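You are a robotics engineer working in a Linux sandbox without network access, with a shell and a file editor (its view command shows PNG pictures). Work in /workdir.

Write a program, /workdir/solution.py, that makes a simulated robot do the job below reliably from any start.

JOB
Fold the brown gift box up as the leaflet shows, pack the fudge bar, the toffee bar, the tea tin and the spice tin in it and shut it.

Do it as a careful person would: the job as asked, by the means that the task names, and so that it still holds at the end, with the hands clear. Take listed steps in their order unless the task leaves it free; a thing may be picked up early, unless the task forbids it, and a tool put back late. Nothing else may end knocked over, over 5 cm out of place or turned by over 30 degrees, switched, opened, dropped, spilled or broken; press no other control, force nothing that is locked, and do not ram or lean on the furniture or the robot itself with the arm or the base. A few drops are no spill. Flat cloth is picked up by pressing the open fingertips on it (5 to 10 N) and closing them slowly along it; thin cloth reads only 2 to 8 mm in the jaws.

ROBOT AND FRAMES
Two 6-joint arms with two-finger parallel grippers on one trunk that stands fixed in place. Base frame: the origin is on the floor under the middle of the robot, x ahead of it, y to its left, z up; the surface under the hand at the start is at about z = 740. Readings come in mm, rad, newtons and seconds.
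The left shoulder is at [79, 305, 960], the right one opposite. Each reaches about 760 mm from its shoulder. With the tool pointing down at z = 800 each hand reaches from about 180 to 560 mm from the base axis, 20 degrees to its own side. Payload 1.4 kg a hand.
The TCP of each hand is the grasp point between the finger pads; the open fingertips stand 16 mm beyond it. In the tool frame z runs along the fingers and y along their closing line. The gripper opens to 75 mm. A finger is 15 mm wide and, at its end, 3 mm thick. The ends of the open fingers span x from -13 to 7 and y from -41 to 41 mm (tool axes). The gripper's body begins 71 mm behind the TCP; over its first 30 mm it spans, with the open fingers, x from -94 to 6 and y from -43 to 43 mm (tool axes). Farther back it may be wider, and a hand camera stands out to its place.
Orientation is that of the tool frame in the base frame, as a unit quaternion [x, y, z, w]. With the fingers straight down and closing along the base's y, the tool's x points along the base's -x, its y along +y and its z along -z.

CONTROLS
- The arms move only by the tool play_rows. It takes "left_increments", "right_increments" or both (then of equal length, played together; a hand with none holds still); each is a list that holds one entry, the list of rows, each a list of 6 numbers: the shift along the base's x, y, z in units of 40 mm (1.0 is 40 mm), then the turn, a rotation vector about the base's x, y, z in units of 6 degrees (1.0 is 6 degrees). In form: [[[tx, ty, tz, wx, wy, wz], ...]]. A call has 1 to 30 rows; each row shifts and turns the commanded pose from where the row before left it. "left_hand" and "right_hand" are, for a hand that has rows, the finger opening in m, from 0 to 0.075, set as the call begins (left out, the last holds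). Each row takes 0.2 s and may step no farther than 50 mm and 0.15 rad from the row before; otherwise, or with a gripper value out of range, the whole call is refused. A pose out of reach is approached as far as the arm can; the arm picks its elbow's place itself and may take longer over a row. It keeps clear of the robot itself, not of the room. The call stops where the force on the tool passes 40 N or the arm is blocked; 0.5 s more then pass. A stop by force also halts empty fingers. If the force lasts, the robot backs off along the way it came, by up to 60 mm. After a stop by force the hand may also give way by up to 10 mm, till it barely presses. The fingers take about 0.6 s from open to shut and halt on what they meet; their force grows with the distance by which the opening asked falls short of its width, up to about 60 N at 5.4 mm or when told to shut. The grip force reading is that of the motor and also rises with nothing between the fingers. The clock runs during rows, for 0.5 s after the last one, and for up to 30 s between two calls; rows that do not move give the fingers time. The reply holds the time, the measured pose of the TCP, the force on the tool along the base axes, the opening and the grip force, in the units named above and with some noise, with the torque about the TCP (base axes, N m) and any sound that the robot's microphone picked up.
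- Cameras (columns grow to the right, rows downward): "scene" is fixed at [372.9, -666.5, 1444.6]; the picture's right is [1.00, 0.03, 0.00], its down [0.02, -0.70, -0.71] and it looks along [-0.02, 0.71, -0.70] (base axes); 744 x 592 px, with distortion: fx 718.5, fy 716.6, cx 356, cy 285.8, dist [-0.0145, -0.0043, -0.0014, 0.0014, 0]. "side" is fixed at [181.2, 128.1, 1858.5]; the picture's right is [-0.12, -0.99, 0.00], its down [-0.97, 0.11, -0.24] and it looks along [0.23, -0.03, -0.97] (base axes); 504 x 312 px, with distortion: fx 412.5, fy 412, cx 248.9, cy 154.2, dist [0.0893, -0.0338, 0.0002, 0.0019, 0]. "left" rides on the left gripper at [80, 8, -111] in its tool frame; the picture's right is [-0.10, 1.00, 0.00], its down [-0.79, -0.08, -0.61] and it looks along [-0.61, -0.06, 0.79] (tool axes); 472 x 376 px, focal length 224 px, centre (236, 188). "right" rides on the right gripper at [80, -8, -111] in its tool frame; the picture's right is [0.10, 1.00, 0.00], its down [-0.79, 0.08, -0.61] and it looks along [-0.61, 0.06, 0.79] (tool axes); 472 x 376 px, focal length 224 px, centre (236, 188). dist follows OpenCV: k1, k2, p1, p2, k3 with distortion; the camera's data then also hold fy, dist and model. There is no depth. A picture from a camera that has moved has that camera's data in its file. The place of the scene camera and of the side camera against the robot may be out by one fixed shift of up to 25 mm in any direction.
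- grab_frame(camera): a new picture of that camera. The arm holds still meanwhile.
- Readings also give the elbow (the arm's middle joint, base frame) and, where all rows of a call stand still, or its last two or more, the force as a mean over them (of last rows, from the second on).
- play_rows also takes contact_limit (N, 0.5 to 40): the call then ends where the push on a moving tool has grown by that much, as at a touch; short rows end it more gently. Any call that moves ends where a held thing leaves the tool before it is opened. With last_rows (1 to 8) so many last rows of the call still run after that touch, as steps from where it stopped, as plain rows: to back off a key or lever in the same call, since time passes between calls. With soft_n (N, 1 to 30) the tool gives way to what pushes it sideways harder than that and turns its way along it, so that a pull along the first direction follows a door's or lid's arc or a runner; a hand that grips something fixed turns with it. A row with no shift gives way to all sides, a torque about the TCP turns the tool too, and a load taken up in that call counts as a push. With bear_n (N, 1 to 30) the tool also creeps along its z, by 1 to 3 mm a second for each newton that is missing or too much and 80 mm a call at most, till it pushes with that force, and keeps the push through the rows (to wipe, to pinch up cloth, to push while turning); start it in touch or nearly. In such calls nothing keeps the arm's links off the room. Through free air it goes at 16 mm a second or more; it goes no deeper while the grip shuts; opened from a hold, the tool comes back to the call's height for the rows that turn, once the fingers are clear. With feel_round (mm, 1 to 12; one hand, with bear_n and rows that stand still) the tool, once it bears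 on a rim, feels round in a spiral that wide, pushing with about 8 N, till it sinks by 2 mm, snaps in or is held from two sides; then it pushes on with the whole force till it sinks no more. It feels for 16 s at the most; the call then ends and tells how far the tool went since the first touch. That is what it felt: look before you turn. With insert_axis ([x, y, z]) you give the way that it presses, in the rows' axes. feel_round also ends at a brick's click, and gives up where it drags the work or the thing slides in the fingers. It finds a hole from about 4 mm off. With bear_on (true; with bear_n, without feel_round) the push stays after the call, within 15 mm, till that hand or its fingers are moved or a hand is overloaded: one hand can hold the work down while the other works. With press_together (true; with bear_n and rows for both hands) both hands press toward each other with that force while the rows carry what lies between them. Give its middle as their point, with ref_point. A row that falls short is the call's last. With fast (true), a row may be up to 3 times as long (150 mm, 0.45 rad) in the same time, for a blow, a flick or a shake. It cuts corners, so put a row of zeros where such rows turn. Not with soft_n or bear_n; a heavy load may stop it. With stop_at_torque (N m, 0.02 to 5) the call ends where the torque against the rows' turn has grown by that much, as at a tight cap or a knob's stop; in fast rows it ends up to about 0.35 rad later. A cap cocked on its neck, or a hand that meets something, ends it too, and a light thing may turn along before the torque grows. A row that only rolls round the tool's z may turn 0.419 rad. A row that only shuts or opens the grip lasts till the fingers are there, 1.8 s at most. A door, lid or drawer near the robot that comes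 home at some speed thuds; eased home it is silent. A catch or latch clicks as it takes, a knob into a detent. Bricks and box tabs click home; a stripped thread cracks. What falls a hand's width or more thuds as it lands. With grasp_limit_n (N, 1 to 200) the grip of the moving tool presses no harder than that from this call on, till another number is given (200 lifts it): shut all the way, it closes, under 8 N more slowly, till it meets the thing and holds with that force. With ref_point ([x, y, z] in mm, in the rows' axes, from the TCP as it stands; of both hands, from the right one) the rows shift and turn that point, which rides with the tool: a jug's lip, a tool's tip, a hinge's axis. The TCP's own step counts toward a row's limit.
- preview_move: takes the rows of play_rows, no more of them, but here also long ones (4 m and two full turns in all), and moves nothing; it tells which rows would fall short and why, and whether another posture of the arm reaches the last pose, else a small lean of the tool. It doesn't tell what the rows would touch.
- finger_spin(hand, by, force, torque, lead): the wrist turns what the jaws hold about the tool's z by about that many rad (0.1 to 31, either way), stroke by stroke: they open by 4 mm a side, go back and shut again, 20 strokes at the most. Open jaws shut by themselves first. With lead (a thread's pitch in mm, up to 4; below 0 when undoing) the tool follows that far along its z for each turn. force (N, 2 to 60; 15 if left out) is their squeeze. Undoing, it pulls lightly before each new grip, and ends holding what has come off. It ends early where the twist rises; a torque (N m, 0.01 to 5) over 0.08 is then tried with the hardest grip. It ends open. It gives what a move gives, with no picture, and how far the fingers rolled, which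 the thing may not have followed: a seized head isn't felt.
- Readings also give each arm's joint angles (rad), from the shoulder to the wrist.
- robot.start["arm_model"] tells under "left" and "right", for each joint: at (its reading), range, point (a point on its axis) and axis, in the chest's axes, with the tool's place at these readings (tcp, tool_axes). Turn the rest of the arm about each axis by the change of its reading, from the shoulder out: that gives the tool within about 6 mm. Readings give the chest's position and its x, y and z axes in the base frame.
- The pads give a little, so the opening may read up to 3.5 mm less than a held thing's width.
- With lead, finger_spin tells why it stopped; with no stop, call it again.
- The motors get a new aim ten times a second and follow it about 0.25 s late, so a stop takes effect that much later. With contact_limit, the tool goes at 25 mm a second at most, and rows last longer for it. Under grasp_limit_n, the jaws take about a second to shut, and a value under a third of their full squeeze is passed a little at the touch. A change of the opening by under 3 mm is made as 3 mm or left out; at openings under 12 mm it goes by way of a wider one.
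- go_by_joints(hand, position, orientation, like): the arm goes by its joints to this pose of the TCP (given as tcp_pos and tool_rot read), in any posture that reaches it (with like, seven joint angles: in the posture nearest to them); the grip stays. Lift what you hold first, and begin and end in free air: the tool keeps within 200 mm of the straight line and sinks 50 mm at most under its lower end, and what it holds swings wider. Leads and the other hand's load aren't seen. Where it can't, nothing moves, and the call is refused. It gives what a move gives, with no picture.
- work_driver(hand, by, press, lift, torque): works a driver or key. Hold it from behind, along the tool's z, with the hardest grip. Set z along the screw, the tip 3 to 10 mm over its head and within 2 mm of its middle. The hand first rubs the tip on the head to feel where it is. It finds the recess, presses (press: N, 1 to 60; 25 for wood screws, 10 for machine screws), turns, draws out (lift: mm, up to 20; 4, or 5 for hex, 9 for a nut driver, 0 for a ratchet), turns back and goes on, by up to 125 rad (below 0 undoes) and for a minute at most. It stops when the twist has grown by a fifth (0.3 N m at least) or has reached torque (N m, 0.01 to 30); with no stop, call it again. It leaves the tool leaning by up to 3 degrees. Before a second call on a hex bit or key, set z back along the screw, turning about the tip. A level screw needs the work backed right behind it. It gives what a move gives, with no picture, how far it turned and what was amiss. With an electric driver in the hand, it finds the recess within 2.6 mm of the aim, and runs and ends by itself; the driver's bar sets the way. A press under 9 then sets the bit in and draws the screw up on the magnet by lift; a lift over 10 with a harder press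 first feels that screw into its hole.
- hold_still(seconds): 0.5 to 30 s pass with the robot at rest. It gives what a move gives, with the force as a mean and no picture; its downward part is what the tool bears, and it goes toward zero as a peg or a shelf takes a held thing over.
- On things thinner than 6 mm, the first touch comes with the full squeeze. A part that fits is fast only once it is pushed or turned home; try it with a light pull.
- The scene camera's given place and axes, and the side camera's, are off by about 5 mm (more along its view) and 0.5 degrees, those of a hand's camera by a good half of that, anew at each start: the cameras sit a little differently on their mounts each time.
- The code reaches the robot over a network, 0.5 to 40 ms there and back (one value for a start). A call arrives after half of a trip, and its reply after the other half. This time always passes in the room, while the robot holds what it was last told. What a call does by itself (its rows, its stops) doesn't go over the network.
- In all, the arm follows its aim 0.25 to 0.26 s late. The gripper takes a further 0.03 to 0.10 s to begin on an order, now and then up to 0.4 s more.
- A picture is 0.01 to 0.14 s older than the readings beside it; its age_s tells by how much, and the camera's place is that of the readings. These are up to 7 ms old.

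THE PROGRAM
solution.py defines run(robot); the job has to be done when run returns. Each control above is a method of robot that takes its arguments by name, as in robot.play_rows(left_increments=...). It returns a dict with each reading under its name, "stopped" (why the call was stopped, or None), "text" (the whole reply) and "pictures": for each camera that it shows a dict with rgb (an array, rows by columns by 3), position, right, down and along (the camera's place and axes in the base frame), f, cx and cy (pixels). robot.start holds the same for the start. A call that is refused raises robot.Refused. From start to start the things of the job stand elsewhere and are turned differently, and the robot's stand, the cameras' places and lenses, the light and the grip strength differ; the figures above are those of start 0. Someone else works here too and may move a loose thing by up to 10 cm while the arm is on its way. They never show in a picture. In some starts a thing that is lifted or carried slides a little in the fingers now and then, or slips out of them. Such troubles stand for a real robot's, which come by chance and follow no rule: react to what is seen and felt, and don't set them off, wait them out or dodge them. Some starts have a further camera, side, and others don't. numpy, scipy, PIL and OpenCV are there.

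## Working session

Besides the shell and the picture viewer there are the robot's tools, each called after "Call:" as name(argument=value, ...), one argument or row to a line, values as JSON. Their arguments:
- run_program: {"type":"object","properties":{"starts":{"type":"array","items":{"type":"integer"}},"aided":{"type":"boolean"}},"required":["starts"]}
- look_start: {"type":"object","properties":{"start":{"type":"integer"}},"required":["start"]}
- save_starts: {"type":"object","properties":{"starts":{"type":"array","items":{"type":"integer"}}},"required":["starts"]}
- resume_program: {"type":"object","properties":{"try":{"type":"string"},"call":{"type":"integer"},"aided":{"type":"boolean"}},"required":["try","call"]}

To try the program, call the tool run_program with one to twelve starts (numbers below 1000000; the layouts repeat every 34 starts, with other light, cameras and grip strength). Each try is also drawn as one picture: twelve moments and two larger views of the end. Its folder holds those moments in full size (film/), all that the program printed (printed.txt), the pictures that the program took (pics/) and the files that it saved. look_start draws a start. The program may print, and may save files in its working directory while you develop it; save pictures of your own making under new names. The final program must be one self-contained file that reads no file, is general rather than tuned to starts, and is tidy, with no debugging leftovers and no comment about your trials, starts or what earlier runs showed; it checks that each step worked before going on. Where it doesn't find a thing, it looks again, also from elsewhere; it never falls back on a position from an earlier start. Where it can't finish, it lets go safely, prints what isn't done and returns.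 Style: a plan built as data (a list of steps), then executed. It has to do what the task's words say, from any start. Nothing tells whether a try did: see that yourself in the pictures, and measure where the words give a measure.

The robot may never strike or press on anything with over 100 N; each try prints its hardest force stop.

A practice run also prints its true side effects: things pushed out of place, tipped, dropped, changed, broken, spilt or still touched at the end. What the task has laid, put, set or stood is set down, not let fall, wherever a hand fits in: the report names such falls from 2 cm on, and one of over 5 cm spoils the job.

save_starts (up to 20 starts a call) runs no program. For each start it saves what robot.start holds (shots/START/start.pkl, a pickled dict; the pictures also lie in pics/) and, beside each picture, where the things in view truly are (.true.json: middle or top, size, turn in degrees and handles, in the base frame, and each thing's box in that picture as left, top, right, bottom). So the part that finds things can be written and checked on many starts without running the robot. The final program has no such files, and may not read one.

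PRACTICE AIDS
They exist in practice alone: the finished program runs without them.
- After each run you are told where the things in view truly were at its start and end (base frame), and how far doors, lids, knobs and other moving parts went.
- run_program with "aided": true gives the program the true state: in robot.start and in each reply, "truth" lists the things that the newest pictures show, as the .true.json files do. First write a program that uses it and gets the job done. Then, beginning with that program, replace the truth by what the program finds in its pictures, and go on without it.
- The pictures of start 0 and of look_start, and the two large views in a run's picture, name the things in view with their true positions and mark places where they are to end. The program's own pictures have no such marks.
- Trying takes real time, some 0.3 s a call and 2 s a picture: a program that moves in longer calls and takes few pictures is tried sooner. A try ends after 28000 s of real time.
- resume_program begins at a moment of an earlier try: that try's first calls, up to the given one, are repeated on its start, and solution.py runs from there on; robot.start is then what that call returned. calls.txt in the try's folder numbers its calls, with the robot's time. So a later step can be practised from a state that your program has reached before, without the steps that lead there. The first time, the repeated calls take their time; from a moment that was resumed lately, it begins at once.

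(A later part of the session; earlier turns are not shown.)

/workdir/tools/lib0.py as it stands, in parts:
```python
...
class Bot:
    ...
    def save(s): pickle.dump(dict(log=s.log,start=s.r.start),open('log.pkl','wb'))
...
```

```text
truly, at the start (base frame, mm): brown gift box middle [549.0, 63.0, 741.0], turned 25.0 degrees; fudge bar middle [437.0, 422.0, 751.0], turned -3.0 degrees; brown gift box inside top [548.0, 65.0, 743.0], turned 25.0 degrees; toffee bar middle [390.0, -151.0, 751.0], turned 124.0 degrees; tea tin middle [615.0, 491.0, 751.0], turned -5.0 degrees; spice tin middle [478.0, -276.0, 751.0], turned -26.0 degrees; brown gift box left lid wing middle [372.0, 211.0, 741.0], turned to 0.0 degrees (shut 90.0, open 0.0); brown gift box left back ear middle [406.0, 113.0, 741.0], turned to 0.0 degrees (shut 90.0, open 0.0); brown gift box lid middle [464.0, 249.0, 741.0], turned to 0.0 degrees (shut 90.0, open 0.0); brown gift box lid flap middle [424.0, 336.0, 741.0], turned to 0.0 degrees (shut 90.0, open 0.0); brown gift box back wall middle [505.0, 159.0, 741.0], turned to -0.0 degrees (shut 90.0, open 0.0); brown gift box left side middle [449.0, 18.0, 741.0], turned to -0.0 degrees (shut 90.0, open 0.0); brown gift box right lid wing middle [553.0, 293.0, 741.0], turned to 0.0 degrees (shut 90.0, open 0.0); brown gift box right back ear middle [605.0, 204.0, 741.0], turned to 0.0 degrees (shut 90.0, open 0.0); brown gift box left front ear middle [493.0, -78.0, 741.0], turned to -0.0 degrees (shut 90.0, open 0.0)
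truly, at the end (base frame, mm): brown gift box middle [383.0, -32.0, 741.0], turned 0.0 degrees; fudge bar middle [419.0, 1.0, 754.0], turned -91.0 degrees; brown gift box inside top [383.0, -30.0, 743.0], turned 0.0 degrees; toffee bar middle [346.0, -59.0, 754.0], turned -90.0 degrees; tea tin middle [351.0, 8.0, 754.0], turned -125.0 degrees; spice tin middle [417.0, -65.0, 754.0], turned 70.0 degrees; brown gift box wall top middle [383.0, -108.0, 793.0], turned to 89.5 degrees (shut 90.0, open 0.0); brown gift box left front ear middle [328.0, -107.0, 767.0], turned to 89.6 degrees (shut 90.0, open 0.0); brown gift box front wall middle [383.0, -111.0, 767.0], turned to 89.4 degrees (shut 90.0, open 0.0); brown gift box inner wall middle [383.0, -104.0, 767.0], turned to 89.7 degrees (shut 90.0, open 0.0); brown gift box lid flap middle [383.0, -99.0, 773.0], turned to 87.7 degrees (shut 90.0, open 0.0); brown gift box right front ear middle [437.0, -108.0, 767.0], turned to 89.6 degrees (shut 90.0, open 0.0); brown gift box left back ear middle [328.0, 45.0, 767.0], turned to 89.5 degrees (shut 90.0, open 0.0); brown gift box back wall middle [383.0, 49.0, 767.0], turned to 87.5 degrees (shut 90.0, open 0.0); brown gift box lid middle [383.0, -24.0, 793.0], turned to 91.9 degrees (shut 90.0, open 0.0); brown gift box left lid wing middle [304.0, -28.0, 774.0], turned to 93.0 degrees (shut 90.0, open 0.0)
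truly, parts that move: brown gift box left lid wing turns from 90 (shut) to 0 (open) degrees: 0 at the start, 0 to 172 on the way, 93 at the end; brown gift box left back ear turns from 90 (shut) to 0 (open) degrees: 0 at the start, -78 to 170.1 on the way, 89.5 at the end; brown gift box lid turns from 90 (shut) to 0 (open) degrees: 0 at the start, -1.8 to 94.4 on the way, 91.9 at the end; brown gift box lid flap turns from 90 (shut) to 0 (open) degrees: 0 at the start, 0 to 133.5 on the way, 87.7 at the end; brown gift box back wall turns from 90 (shut) to 0 (open) degrees: -0 at the start, -1.7 to 90.5 on the way, 87.5 at the end; brown gift box left side turns from 90 (shut) to 0 (open) degrees: -0 at the start, -0 to 161 on the way, 90.7 at the end; brown gift box right lid wing turns from 90 (shut) to 0 (open) degrees: 0 at the start, 0 to 172 on the way, 93.1 at the end; brown gift box right back ear turns from 90 (shut) to 0 (open) degrees: 0 at the start, -78 to 172 on the way, 89.5 at the end
The box is folded, packed and shut.

start 254: the program ran to its end; ended at 903 s after 608 calls; force stops 1, the hardest at 40 N; side effects: none; picture: runs/080_start254/film.png
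truly, at the start (base frame, mm): brown gift box middle [434.0, -24.0, 741.0], turned -7.0 degrees; fudge bar middle [488.0, 325.0, 751.0], turned 163.0 degrees; brown gift box inside top [434.0, -22.0, 743.0], turned -7.0 degrees; toffee bar middle [454.0, -302.0, 751.0], turned -47.0 degrees; tea tin middle [492.0, 403.0, 751.0], turned -104.0 degrees; spice tin middle [334.0, -289.0, 751.0], turned -165.0 degrees; brown gift box left front ear middle [313.0, -116.0, 741.0], turned to -0.0 degrees (shut 90.0, open 0.0); brown gift box left side middle [325.0, -11.0, 741.0], turned to -0.0 degrees (shut 90.0, open 0.0); brown gift box front wall middle [422.0, -128.0, 741.0], turned to -0.0 degrees (shut 90.0, open 0.0); brown gift box wall top middle [418.0, -157.0, 741.0], turned to -0.0 degrees (shut 90.0, open 0.0); brown gift box inner wall middle [415.0, -185.0, 741.0], turned to -0.0 degrees (shut 90.0, open 0.0); brown gift box left back ear middle [337.0, 92.0, 741.0], turned to 0.0 degrees (shut 90.0, open 0.0); brown gift box left lid wing middle [359.0, 193.0, 741.0], turned to 0.0 degrees (shut 90.0, open 0.0); brown gift box back wall middle [446.0, 80.0, 741.0], turned to -0.0 degrees (shut 90.0, open 0.0); brown gift box right front ear middle [531.0, -141.0, 741.0], turned to -0.0 degrees (shut 90.0, open 0.0); brown gift box lid middle [457.0, 179.0, 741.0], turned to 0.0 degrees (shut 90.0, open 0.0)
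truly, at the end (base frame, mm): brown gift box middle [383.0, -32.0, 741.0], turned 0.0 degrees; fudge bar middle [417.0, 0.0, 754.0], turned 90.0 degrees; brown gift box inside top [383.0, -31.0, 743.0], turned 0.0 degrees; toffee bar middle [345.0, -60.0, 754.0], turned 91.0 degrees; tea tin middle [347.0, 7.0, 754.0], turned 146.0 degrees; spice tin middle [417.0, -63.0, 754.0], turned -78.0 degrees; brown gift box wall top middle [384.0, -108.0, 793.0], turned to 89.5 degrees (shut 90.0, open 0.0); brown gift box left front ear middle [329.0, -108.0, 767.0], turned to 89.6 degrees (shut 90.0, open 0.0); brown gift box front wall middle [384.0, -112.0, 767.0], turned to 89.4 degrees (shut 90.0, open 0.0); brown gift box lid flap middle [384.0, -100.0, 774.0], turned to 87.9 degrees (shut 90.0, open 0.0); brown gift box inner wall middle [384.0, -104.0, 767.0], turned to 89.7 degrees (shut 90.0, open 0.0); brown gift box right front ear middle [439.0, -108.0, 767.0], turned to 89.6 degrees (shut 90.0, open 0.0); brown gift box left back ear middle [328.0, 44.0, 767.0], turned to 89.5 degrees (shut 90.0, open 0.0); brown gift box back wall middle [383.0, 48.0, 767.0], turned to 87.5 degrees (shut 90.0, open 0.0); brown gift box lid middle [383.0, -25.0, 794.0], turned to 91.7 degrees (shut 90.0, open 0.0); brown gift box left lid wing middle [304.0, -29.0, 774.0], turned to 91.3 degrees (shut 90.0, open 0.0)
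truly, parts that move: brown gift box left front ear turns from 90 (shut) to 0 (open) degrees: -0 at the start, -78.3 to 169.1 on the way, 89.6 at the end; brown gift box left side turns from 90 (shut) to 0 (open) degrees: -0 at the start, -0 to 161.1 on the way, 90.1 at the end; brown gift box front wall turns from 90 (shut) to 0 (open) degrees: -0 at the start, -0 to 90.5 on the way, 89.4 at the end; brown gift box wall top turns from 90 (shut) to 0 (open) degrees: -0 at the start, -0 to 98.1 on the way, 89.5 at the end; brown gift box inner wall turns from 90 (shut) to 0 (open) degrees: -0 at the start, -0 to 115 on the way, 89.7 at the end; brown gift box left back ear turns from 90 (shut) to 0 (open) degrees: 0 at the start, -78.3 to 171.9 on the way, 89.5 at the end; brown gift box left lid wing turns from 90 (shut) to 0 (open) degrees: 0 at the start, 0 to 172 on the way, 91.3 at the end; brown gift box back wall turns from 90 (shut) to 0 (open) degrees: -0 at the start, -1.8 to 90.5 on the way, 87.5 at the end
The box is folded, packed and shut.

start 255: the program ran to its end; ended at 872 s after 586 calls; force stops 1, the hardest at 40 N; side effects: none; picture: runs/080_start255/film.png
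truly, at the start (base frame, mm): brown gift box middle [385.0, 202.0, 741.0], turned 150.0 degrees; fudge bar middle [375.0, 422.0, 751.0], turned -123.0 degrees; brown gift box inside top [384.0, 200.0, 743.0], turned 150.0 degrees; toffee bar middle [291.0, -214.0, 751.0], turned 79.0 degrees; tea tin middle [279.0, 452.0, 751.0], turned -119.0 degrees; spice tin middle [353.0, -451.0, 751.0], turned 105.0 degrees; brown gift box right side middle [291.0, 257.0, 741.0], turned to 0.0 degrees (shut 90.0, open 0.0); brown gift box lid flap middle [234.0, -56.0, 741.0], turned to 0.0 degrees (shut 90.0, open 0.0); brown gift box lid middle [282.0, 25.0, 741.0], turned to -0.0 degrees (shut 90.0, open 0.0); brown gift box right front ear middle [344.0, 348.0, 741.0], turned to -0.0 degrees (shut 90.0, open 0.0); brown gift box left lid wing middle [366.0, -27.0, 741.0], turned to 0.0 degrees (shut 90.0, open 0.0); brown gift box right lid wing middle [195.0, 73.0, 741.0], turned to 0.0 degrees (shut 90.0, open 0.0); brown gift box right back ear middle [238.0, 167.0, 741.0], turned to 0.0 degrees (shut 90.0, open 0.0); brown gift box back wall middle [332.0, 111.0, 741.0], turned to -0.0 degrees (shut 90.0, open 0.0); brown gift box front wall middle [438.0, 292.0, 741.0], turned to -0.0 degrees (shut 90.0, open 0.0); brown gift box left back ear middle [427.0, 56.0, 741.0], turned to 0.0 degrees (shut 90.0, open 0.0)
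truly, at the end (base frame, mm): brown gift box middle [386.0, 32.0, 741.0], turned -180.0 degrees; fudge bar middle [348.0, 59.0, 754.0], turned 90.0 degrees; brown gift box inside top [386.0, 31.0, 743.0], turned -180.0 degrees; toffee bar middle [420.0, -2.0, 754.0], turned 90.0 degrees; tea tin middle [421.0, 62.0, 754.0], turned 107.0 degrees; brown gift box wall top middle [386.0, 108.0, 793.0], turned to 89.6 degrees (shut 90.0, open 0.0); brown gift box right front ear middle [331.0, 108.0, 767.0], turned to 89.6 degrees (shut 90.0, open 0.0); brown gift box front wall middle [386.0, 112.0, 767.0], turned to 89.4 degrees (shut 90.0, open 0.0); brown gift box lid flap middle [386.0, 100.0, 773.0], turned to 87.8 degrees (shut 90.0, open 0.0); brown gift box inner wall middle [386.0, 105.0, 767.0], turned to 89.6 degrees (shut 90.0, open 0.0); brown gift box left front ear middle [440.0, 109.0, 767.0], turned to 89.6 degrees (shut 90.0, open 0.0); brown gift box right back ear middle [331.0, -44.0, 767.0], turned to 89.5 degrees (shut 90.0, open 0.0); brown gift box back wall middle [387.0, -48.0, 767.0], turned to 87.5 degrees (shut 90.0, open 0.0); brown gift box lid middle [386.0, 25.0, 793.0], turned to 91.8 degrees (shut 90.0, open 0.0); brown gift box right lid wing middle [308.0, 28.0, 774.0], turned to 92.7 degrees (shut 90.0, open 0.0); brown gift box right side middle [302.0, 32.0, 767.0], turned to 90.0 degrees (shut 90.0, open 0.0)
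truly, parts that move: brown gift box right side turns from 90 (shut) to 0 (open) degrees: 0 at the start, 0 to 160.8 on the way, 90 at the end; brown gift box lid flap turns from 90 (shut) to 0 (open) degrees: 0 at the start, 0 to 130.4 on the way, 87.8 at the end; brown gift box lid turns from 90 (shut) to 0 (open) degrees: -0 at the start, -1.4 to 93.7 on the way, 91.8 at the end; brown gift box right front ear turns from 90 (shut) to 0 (open) degrees: -0 at the start, -77.5 to 169.8 on the way, 89.6 at the end; brown gift box left lid wing turns from 90 (shut) to 0 (open) degrees: 0 at the start, 0 to 172 on the way, 92.3 at the end; brown gift box right lid wing turns from 90 (shut) to 0 (open) degrees: 0 at the start, 0 to 172 on the way, 92.7 at the end; brown gift box right back ear turns from 90 (shut) to 0 (open) degrees: 0 at the start, -77.5 to 167.8 on the way, 89.5 at the end; brown gift box back wall turns from 90 (shut) to 0 (open) degrees: -0 at the start, -1.8 to 90.5 on the way, 87.5 at the end
The box is folded, packed and shut.

start 256: the program ran to its end; ended at 874 s after 600 calls; force stops 1, the hardest at 40 N; side effects: none; picture: runs/080_start256/film.png
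truly, at the start (base frame, mm): brown gift box middle [452.0, -73.0, 741.0], turned -165.0 degrees; fudge bar middle [564.0, 143.0, 751.0], turned -55.0 degrees; brown gift box inside top [452.0, -75.0, 743.0], turned -165.0 degrees; toffee bar middle [315.0, -590.0, 751.0], turned -63.0 degrees; tea tin middle [370.0, 235.0, 751.0], turned -39.0 degrees; spice tin middle [342.0, -382.0, 751.0], turned -20.0 degrees; brown gift box right front ear middle [318.0, -1.0, 741.0], turned to -0.0 degrees (shut 90.0, open 0.0); brown gift box right back ear middle [374.0, -203.0, 741.0], turned to 0.0 degrees (shut 90.0, open 0.0); brown gift box right lid wing middle [411.0, -300.0, 741.0], turned to 0.0 degrees (shut 90.0, open 0.0); brown gift box lid middle [506.0, -270.0, 741.0], turned to 0.0 degrees (shut 90.0, open 0.0); brown gift box back wall middle [480.0, -174.0, 741.0], turned to -0.0 degrees (shut 90.0, open 0.0); brown gift box right side middle [346.0, -103.0, 741.0], turned to -0.0 degrees (shut 90.0, open 0.0); brown gift box wall top middle [416.0, 55.0, 741.0], turned to -0.0 degrees (shut 90.0, open 0.0); brown gift box inner wall middle [409.0, 83.0, 741.0], turned to -0.0 degrees (shut 90.0, open 0.0); brown gift box front wall middle [424.0, 28.0, 741.0], turned to -0.0 degrees (shut 90.0, open 0.0); brown gift box lid flap middle [531.0, -362.0, 741.0], turned to 0.0 degrees (shut 90.0, open 0.0)
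truly, at the end (base frame, mm): brown gift box middle [383.0, 35.0, 741.0], turned -180.0 degrees; fudge bar middle [347.0, 64.0, 754.0], turned -90.0 degrees; brown gift box inside top [383.0, 33.0, 743.0], turned -180.0 degrees; toffee bar middle [415.0, 6.0, 754.0], turned 90.0 degrees; tea tin middle [421.0, 68.0, 754.0], turned -114.0 degrees; spice tin middle [344.0, 0.0, 754.0], turned 89.0 degrees; brown gift box wall top middle [383.0, 111.0, 793.0], turned to 89.3 degrees (shut 90.0, open 0.0); brown gift box right front ear middle [328.0, 110.0, 767.0], turned to 89.6 degrees (shut 90.0, open 0.0); brown gift box front wall middle [383.0, 114.0, 767.0], turned to 89.4 degrees (shut 90.0, open 0.0); brown gift box lid flap middle [383.0, 102.0, 774.0], turned to 87.9 degrees (shut 90.0, open 0.0); brown gift box inner wall middle [383.0, 107.0, 767.0], turned to 89.9 degrees (shut 90.0, open 0.0); brown gift box left front ear middle [438.0, 111.0, 767.0], turned to 89.6 degrees (shut 90.0, open 0.0); brown gift box back wall middle [383.0, -45.0, 767.0], turned to 87.5 degrees (shut 90.0, open 0.0); brown gift box lid middle [383.0, 28.0, 794.0], turned to 91.7 degrees (shut 90.0, open 0.0); brown gift box right lid wing middle [304.0, 31.0, 774.0], turned to 91.5 degrees (shut 90.0, open 0.0); brown gift box right side middle [299.0, 34.0, 767.0], turned to 90.0 degrees (shut 90.0, open 0.0)
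truly, parts that move: brown gift box right front ear turns from 90 (shut) to 0 (open) degrees: -0 at the start, -72.4 to 170.2 on the way, 89.6 at the end; brown gift box right back ear turns from 90 (shut) to 0 (open) degrees: 0 at the start, -72.4 to 170.4 on the way, 89.5 at the end; brown gift box right lid wing turns from 90 (shut) to 0 (open) degrees: 0 at the start, 0 to 172 on the way, 91.5 at the end; brown gift box lid turns from 90 (shut) to 0 (open) degrees: 0 at the start, -2.1 to 93.7 on the way, 91.7 at the end; brown gift box back wall turns from 90 (shut) to 0 (open) degrees: -0 at the start, -1.8 to 90.5 on the way, 87.5 at the end; brown gift box right side turns from 90 (shut) to 0 (open) degrees: -0 at the start, -0 to 159.6 on the way, 90 at the end; brown gift box wall top turns from 90 (shut) to 0 (open) degrees: -0 at the start, -0.1 to 98.1 on the way, 89.3 at the end; brown gift box inner wall turns from 90 (shut) to 0 (open) degrees: -0 at the start, -0 to 110.8 on the way, 89.9 at the end
The box is folded, packed and shut.

start 257: the program ran to its end; ended at 867 s after 587 calls; force stops 1, the hardest at 40 N; side effects: none; picture: runs/080_start257/film.png
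truly, at the start (base frame, mm): brown gift box middle [469.0, -20.0, 741.0], turned 148.0 degrees; fudge bar middle [361.0, 398.0, 751.0], turned 120.0 degrees; brown gift box inside top [468.0, -21.0, 743.0], turned 148.0 degrees; toffee bar middle [453.0, -414.0, 751.0], turned 139.0 degrees; tea tin middle [483.0, 259.0, 751.0], turned -129.0 degrees; spice tin middle [586.0, -231.0, 751.0], turned 81.0 degrees; brown gift box lid flap middle [311.0, -274.0, 741.0], turned to 0.0 degrees (shut 90.0, open 0.0); brown gift box left lid wing middle [443.0, -249.0, 741.0], turned to 0.0 degrees (shut 90.0, open 0.0); brown gift box lid middle [361.0, -193.0, 741.0], turned to 0.0 degrees (shut 90.0, open 0.0); brown gift box right lid wing middle [275.0, -144.0, 741.0], turned to 0.0 degrees (shut 90.0, open 0.0)
truly, at the end (base frame, mm): brown gift box middle [385.0, 29.0, 741.0], turned -179.0 degrees; fudge bar middle [349.0, 59.0, 754.0], turned 92.0 degrees; brown gift box inside top [385.0, 27.0, 743.0], turned -179.0 degrees; toffee bar middle [418.0, -4.0, 754.0], turned -89.0 degrees; tea tin middle [420.0, 64.0, 754.0], turned 154.0 degrees; spice tin middle [348.0, -9.0, 754.0], turned 165.0 degrees; brown gift box wall top middle [384.0, 105.0, 793.0], turned to 88.6 degrees (shut 90.0, open 0.0); brown gift box right front ear middle [329.0, 104.0, 767.0], turned to 89.6 degrees (shut 90.0, open 0.0); brown gift box front wall middle [384.0, 108.0, 767.0], turned to 89.4 degrees (shut 90.0, open 0.0); brown gift box inner wall middle [384.0, 101.0, 768.0], turned to 90.6 degrees (shut 90.0, open 0.0); brown gift box lid flap middle [384.0, 97.0, 773.0], turned to 87.7 degrees (shut 90.0, open 0.0); brown gift box left front ear middle [439.0,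 106.0, 767.0], turned to 89.6 degrees (shut 90.0, open 0.0); brown gift box right back ear middle [331.0, -48.0, 767.0], turned to 89.5 degrees (shut 90.0, open 0.0); brown gift box back wall middle [387.0, -51.0, 767.0], turned to 87.5 degrees (shut 90.0, open 0.0); brown gift box lid middle [385.0, 22.0, 793.0], turned to 91.9 degrees (shut 90.0, open 0.0); brown gift box right lid wing middle [307.0, 24.0, 774.0], turned to 93.2 degrees (shut 90.0, open 0.0)
truly, parts that move: brown gift box lid flap turns from 90 (shut) to 0 (open) degrees: 0 at the start, 0 to 131.4 on the way, 87.7 at the end; brown gift box left lid wing turns from 90 (shut) to 0 (open) degrees: 0 at the start, 0 to 172 on the way, 92.3 at the end; brown gift box lid turns from 90 (shut) to 0 (open) degrees: 0 at the start, -2 to 93.9 on the way, 91.9 at the end; brown gift box right lid wing turns from 90 (shut) to 0 (open) degrees: 0 at the start, 0 to 172 on the way, 93.2 at the end; brown gift box right front ear turns from 90 (shut) to 0 (open) degrees: -0 at the start, -78.2 to 169.9 on the way, 89.6 at the end; brown gift box right side turns from 90 (shut) to 0 (open) degrees: -0 at the start, -0 to 161 on the way, 90 at the end; brown gift box inner wall turns from 90 (shut) to 0 (open) degrees: -0 at the start, -0 to 114.3 on the way, 90.6 at the end; brown gift box wall top turns from 90 (shut) to 0 (open) degrees: -0 at the start, -0 to 98 on the way, 88.6 at the end
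The box is folded, packed and shut.

start 258: the program ran to its end; ended at 1087 s after 755 calls; force stops 1, the hardest at 40 N; side effects: none; picture: runs/080_start258/film.png
truly, at the start (base frame, mm): brown gift box middle [459.0, 28.0, 741.0], turned 48.0 degrees; fudge bar middle [487.0, 278.0, 751.0], turned -177.0 degrees; brown gift box inside top [458.0, 29.0, 743.0], turned 48.0 degrees; toffee bar middle [346.0, -325.0, 751.0], turned -19.0 degrees; tea tin middle [353.0, 413.0, 751.0], turned -144.0 degrees; spice tin middle [557.0, -270.0, 751.0], turned 8.0 degrees; brown gift box lid middle [306.0, 164.0, 741.0], turned to -0.0 degrees (shut 90.0, open 0.0); brown gift box lid flap middle [235.0, 227.0, 741.0], turned to 0.0 degrees (shut 90.0, open 0.0); brown gift box left lid wing middle [238.0, 92.0, 741.0], turned to 0.0 degrees (shut 90.0, open 0.0); brown gift box right lid wing middle [370.0, 240.0, 741.0], turned to 0.0 degrees (shut 90.0, open 0.0); brown gift box back wall middle [381.0, 98.0, 741.0], turned to -0.0 degrees (shut 90.0, open 0.0); brown gift box left back ear middle [308.0, 15.0, 741.0], turned to 0.0 degrees (shut 90.0, open 0.0); brown gift box left side middle [386.0, -54.0, 741.0], turned to -0.0 degrees (shut 90.0, open 0.0); brown gift box right back ear middle [454.0, 179.0, 741.0], turned to 0.0 degrees (shut 90.0, open 0.0); brown gift box left front ear middle [465.0, -124.0, 741.0], turned to -0.0 degrees (shut 90.0, open 0.0); brown gift box right side middle [532.0, 110.0, 741.0], turned to -0.0 degrees (shut 90.0, open 0.0)
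truly, at the end (base frame, mm): brown gift box middle [386.0, -33.0, 741.0], turned -1.0 degrees; fudge bar middle [421.0, 3.0, 754.0], turned 89.0 degrees; brown gift box inside top [386.0, -31.0, 743.0], turned -1.0 degrees; toffee bar middle [348.0, -61.0, 754.0], turned 89.0 degrees; tea tin middle [347.0, 6.0, 754.0], turned 100.0 degrees; spice tin middle [420.0, -65.0, 754.0], turned 95.0 degrees; brown gift box wall top middle [385.0, -109.0, 793.0], turned to 88.9 degrees (shut 90.0, open 0.0); brown gift box left front ear middle [331.0, -108.0, 767.0], turned to 89.6 degrees (shut 90.0, open 0.0); brown gift box front wall middle [385.0, -112.0, 767.0], turned to 89.4 degrees (shut 90.0, open 0.0); brown gift box inner wall middle [385.0, -105.0, 767.0], turned to 90.3 degrees (shut 90.0, open 0.0); brown gift box lid flap middle [385.0, -100.0, 772.0], turned to 87.5 degrees (shut 90.0, open 0.0); brown gift box right front ear middle [440.0, -109.0, 767.0], turned to 89.6 degrees (shut 90.0, open 0.0); brown gift box left back ear middle [331.0, 44.0, 767.0], turned to 89.5 degrees (shut 90.0, open 0.0); brown gift box back wall middle [386.0, 48.0, 767.0], turned to 87.5 degrees (shut 90.0, open 0.0); brown gift box lid middle [386.0, -25.0, 793.0], turned to 92.1 degrees (shut 90.0, open 0.0); brown gift box left lid wing middle [307.0, -28.0, 773.0], turned to 92.9 degrees (shut 90.0, open 0.0)
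truly, parts that move: brown gift box lid turns from 90 (shut) to 0 (open) degrees: -0 at the start, -1.8 to 92.1 on the way, 92.1 at the end; brown gift box lid flap turns from 90 (shut) to 0 (open) degrees: 0 at the start, 0 to 127.9 on the way, 87.5 at the end; brown gift box left lid wing turns from 90 (shut) to 0 (open) degrees: 0 at the start, 0 to 172 on the way, 92.9 at the end; brown gift box right lid wing turns from 90 (shut) to 0 (open) degrees: 0 at the start, 0 to 172 on the way, 93.8 at the end; brown gift box back wall turns from 90 (shut) to 0 (open) degrees: -0 at the start, -1.8 to 90.5 on the way, 87.5 at the end; brown gift box left back ear turns from 90 (shut) to 0 (open) degrees: 0 at the start, -77.3 to 167.6 on the way, 89.5 at the end; brown gift box left side turns from 90 (shut) to 0 (open) degrees: -0 at the start, -0 to 160.8 on the way, 90.5 at the end; brown gift box right back ear turns from 90 (shut) to 0 (open) degrees: 0 at the start, -77.4 to 166.9 on the way, 89.4 at the end
fold the far side up: the far side is not between the fingers
fold the near wing: the near wing is not between the fingers
The box is folded, packed and shut.
```

```bash
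cd /workdir && cmp solution.py solution_080.py && echo same && python -m py_compile solution.py && wc -l solution.py && ls runs/080_start249 runs/080_start255 && ls runs/080_start249/pics | grep png | tail -30 && echo && ls runs/080_start255/pics | grep png | tail -30
```

```text
same
1602 solution.py
runs/080_start249:
calls.txt
film
film.png
pics
printed.txt
solution.py

runs/080_start255:
calls.txt
film
film.png
pics
printed.txt
solution.py
500_scene.png
502_left.png
503_scene.png
505_left.png
506_scene.png
508_left.png
510_left.png
519_left.png
522_right.png
524_right.png
534_right.png
537_left.png
539_left.png
548_left.png
552_right.png
554_right.png
563_right.png
566_left.png
567_scene.png
568_left.png
570_left.png
572_left.png
573_scene.png
575_left.png
576_scene.png
583_left.png
584_scene.png
597_left.png
598_left.png
599_scene.png

512_scene.png
514_left.png
515_scene.png
517_left.png
518_scene.png
520_left.png
522_left.png
531_left.png
534_right.png
536_right.png
546_right.png
549_left.png
551_left.png
560_left.png
563_right.png
566_right.png
575_right.png
578_left.png
579_scene.png
580_left.png
582_left.png
584_left.png
585_scene.png
587_left.png
588_scene.png
595_left.png
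596_scene.png
609_left.png
610_left.png
611_scene.png
```

```bash
cd /workdir && cat runs/080_start249/printed.txt | tail -40; echo ------; cat runs/080_start255/printed.txt | tail -40; echo -----; grep -n "PLAN" -A40 solution.py | tail -90
```

```text
The box is folded, packed and shut.
------
The box is folded, packed and shut.
-----
1572:PLAN = [
1573-    Step('find the box', Job.calibrate),
1574-    Step('find the sweets', Job.find_sweets),
1575-    Step('make room', Job.clear_way),
1576-    Step('fold the near side up', Job.fold_panel, ('near side', SIDE_HOLDS, 120, 375, 380)),
1577-    Step('fold the far side up', Job.fold_panel, ('far side', [('front', -20), ('front', -50)], 140, 370, 390)),
1578-    Step('square the sides', Job.square_up, (('far side', 'near side'), 'front', Pin(55, 25, 20), -75, Job.press_over, -30, 160, 9, 30)),
1579-    Step('fold the front ears in', Job.square_up, (('far front ear', 'near front ear'), 'front', Pin(55, 25, 20), -75, Job.sweep_ear)),
1580-    Step('fold the back ears in', Job.square_up, (('far back ear', 'near back ear'), 'lid', Pin(-10, 30, 15), 75, Job.sweep_ear)),
1581-    Step('straighten the far side', Job.straighten, ('far side',)),
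1582-    Step('start the front wall', Job.start_front),
1583-    Step('lock the front wall', Job.lock_front),
1584-    Step('fold the near wing', Job.fold_panel, ('near wing', [('lid', 218)], 120, 385, 385)),
1585-    Step('fold the far wing', Job.fold_panel, ('far wing', [('lid', 218)], 120, 385, 388)),
1586-    Step('fold the flap', Job.fold_panel, ('flap', [('lid', 0)], 135, 385, 388)),
1587-    Step('square the wings', Job.square_up, (('far wing', 'near wing'), 'lid', Pin(145, 30, 0), 240, Job.press_over, 222, 172, 6, 20)),
1588-    Step('fold the back wall up', Job.raise_back),
1589-    *[Step(f'pack the {name}', Job.pack, (name,)) for name in SWEETS],
1590-    Step('leave room for the flap', Job.clear_flap),
1591-    Step('shut the lid', Job.shut_lid),
1592-]
1593-
1594-
1595-def run(robot):
1596-    job = Job(robot)
1597:    for number, step in enumerate(PLAN):
1598-        if not job.execute(step):
1599:            print('Not done:', ', '.join(step.title for step in PLAN[number:]))
1600-            return
1601-    job.let_go()
1602-    print('The box is folded, packed and shut.')
```

```bash
cd /workdir && python -c "
from PIL import Image, ImageDraw
def m(d,names,out):
    ims=[Image.open(f'{d}/pics/{n}.png').convert('RGB') for n in names]
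    W=708;H=564
    o=Image.new('RGB',(W*2,H*2))
    for i,(im,n) in enumerate(zip(ims,names)):
        im=im.resize((W,H),Image.LANCZOS); ImageDraw.Draw(im).text((5,5),n,fill=(255,255,0))
        o.paste(im,((i%2)*W,(i//2)*H))
    o.save(out)
m('runs/080_start249',['502_left','505_left','508_left','506_scene'],'/tmp/chk249.png')
m('runs/080_start255',['514_left','517_left','520_left','518_scene'],'/tmp/chk255.png')
"
```

```text
(no output)
```

View /tmp/chk249.png

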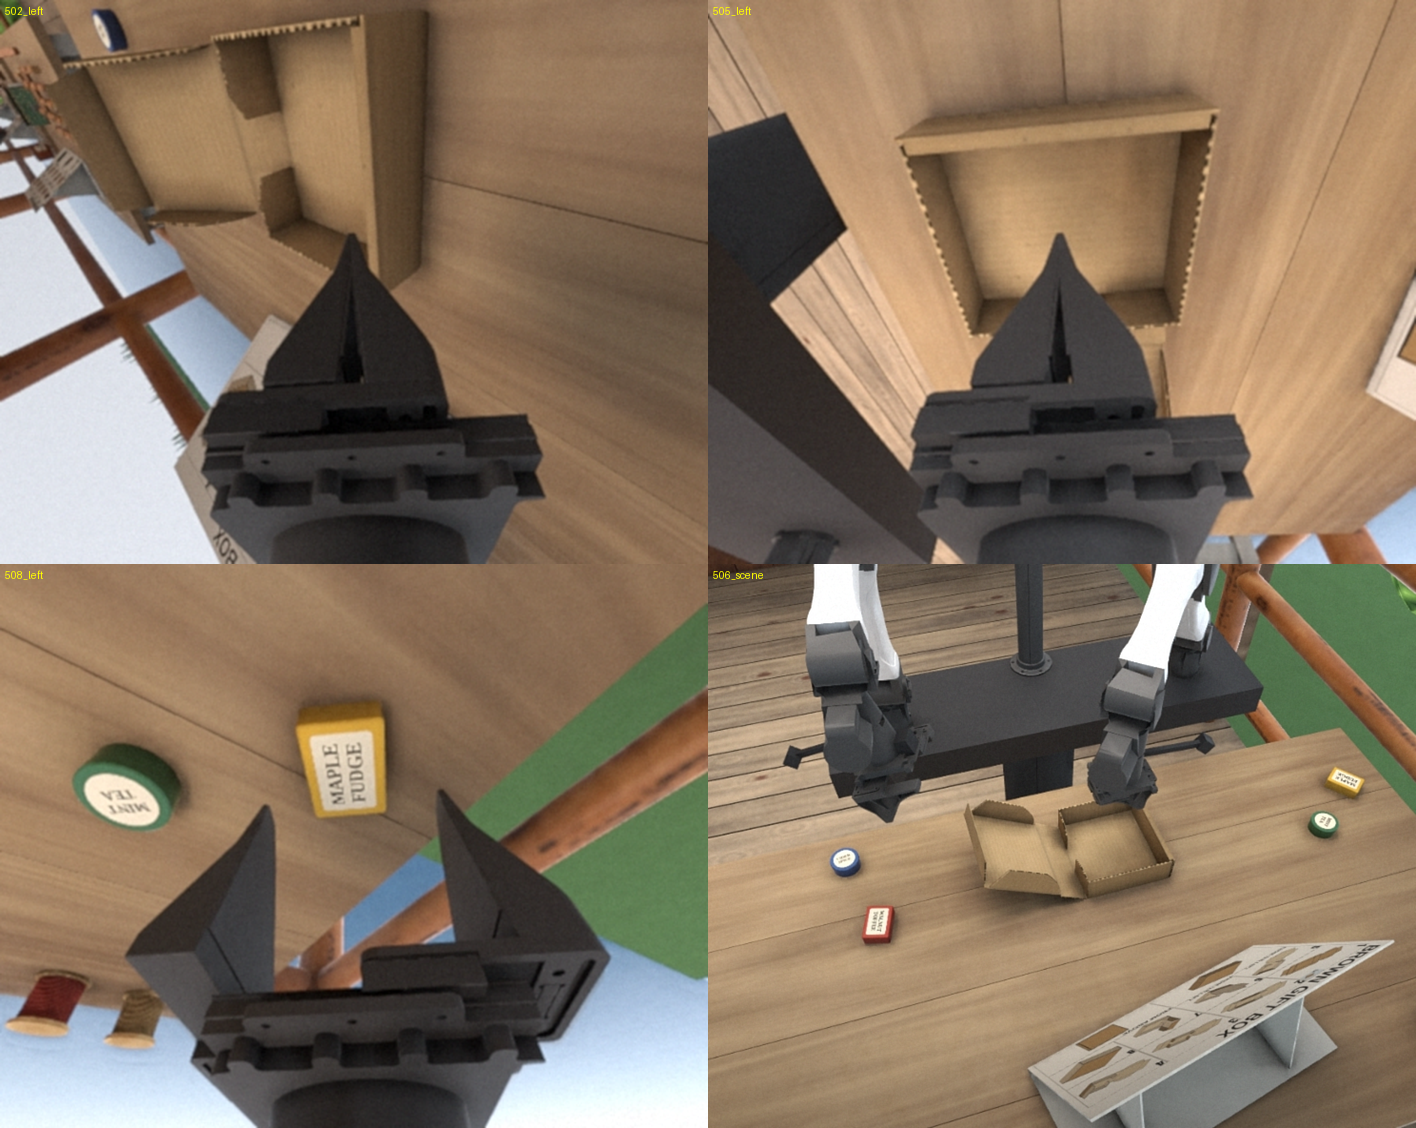

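View /tmp/chk255.png

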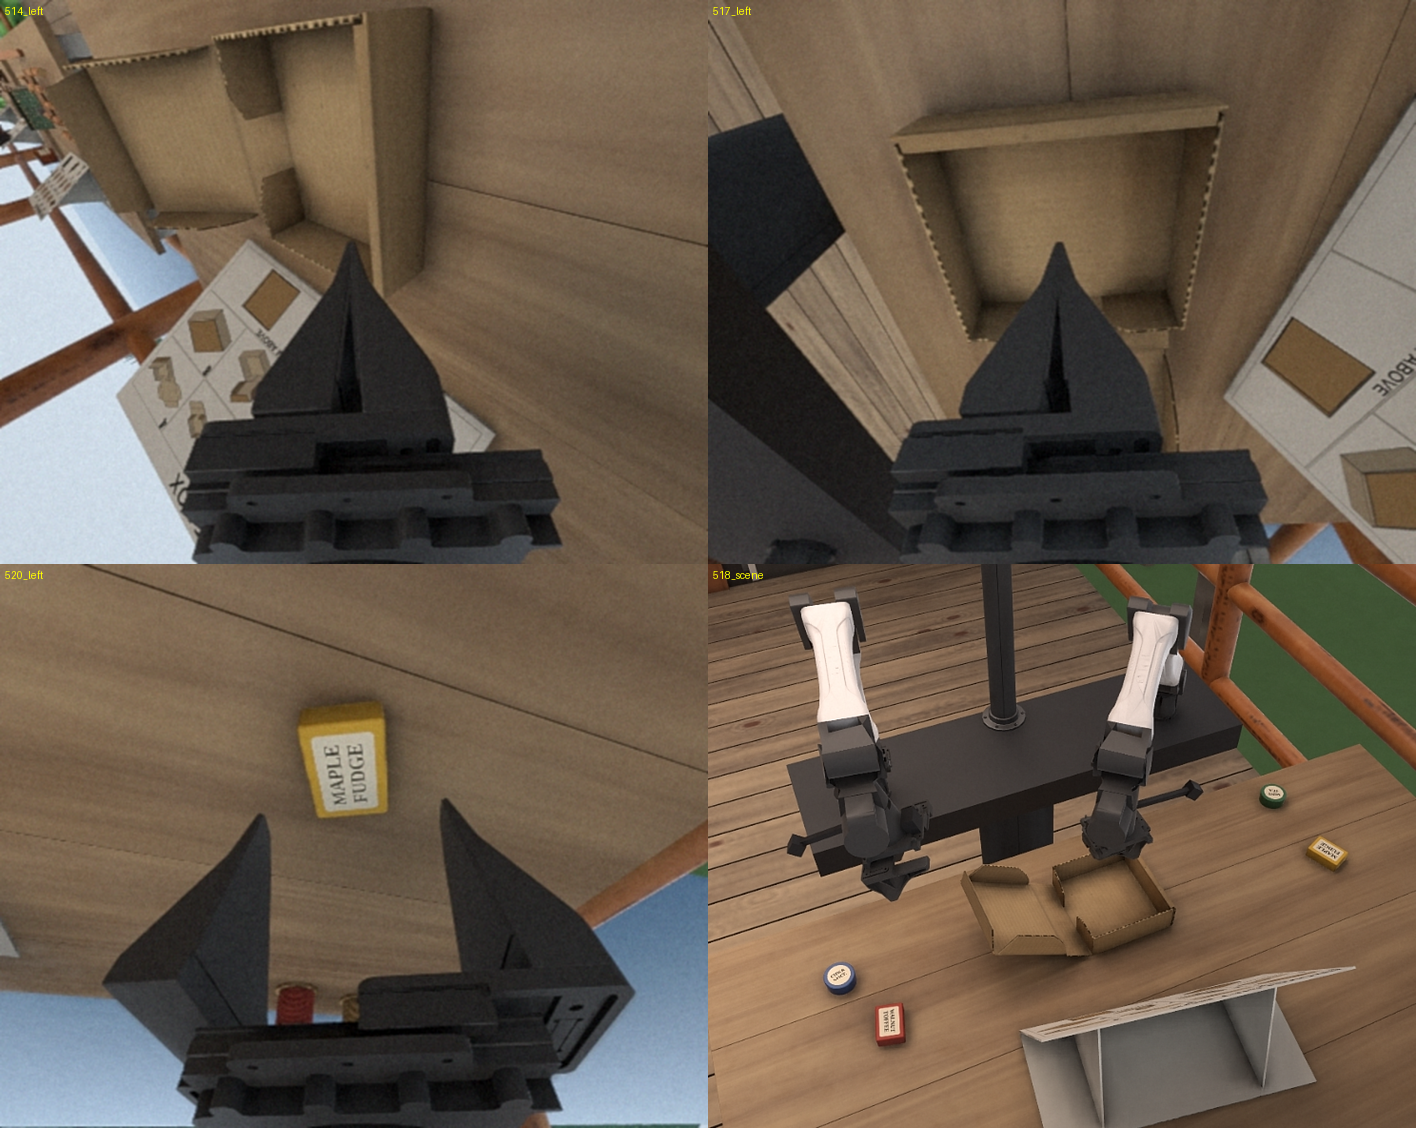

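```bash
cd /workdir && python -c "
from PIL import Image, ImageDraw
def m(d,names,out):
    ims=[Image.open(f'{d}/pics/{n}.png').convert('RGB') for n in names]
    W=708;H=564
    o=Image.new('RGB',(W*2,H*2))
    for i,(im,n) in enumerate(zip(ims,names)):
        im=im.resize((W,H),Image.LANCZOS); ImageDraw.Draw(im).text((5,5),n,fill=(255,255,0))
        o.paste(im,((i%2)*W,(i//2)*H))
    o.save(out)
m('runs/080_start249',['566_left','575_left','598_left','599_scene'],'/tmp/chk249b.png')
m('runs/080_start255',['578_left','587_left','610_left','611_scene'],'/tmp/chk255b.png')
"
```

```text
(no output)
```

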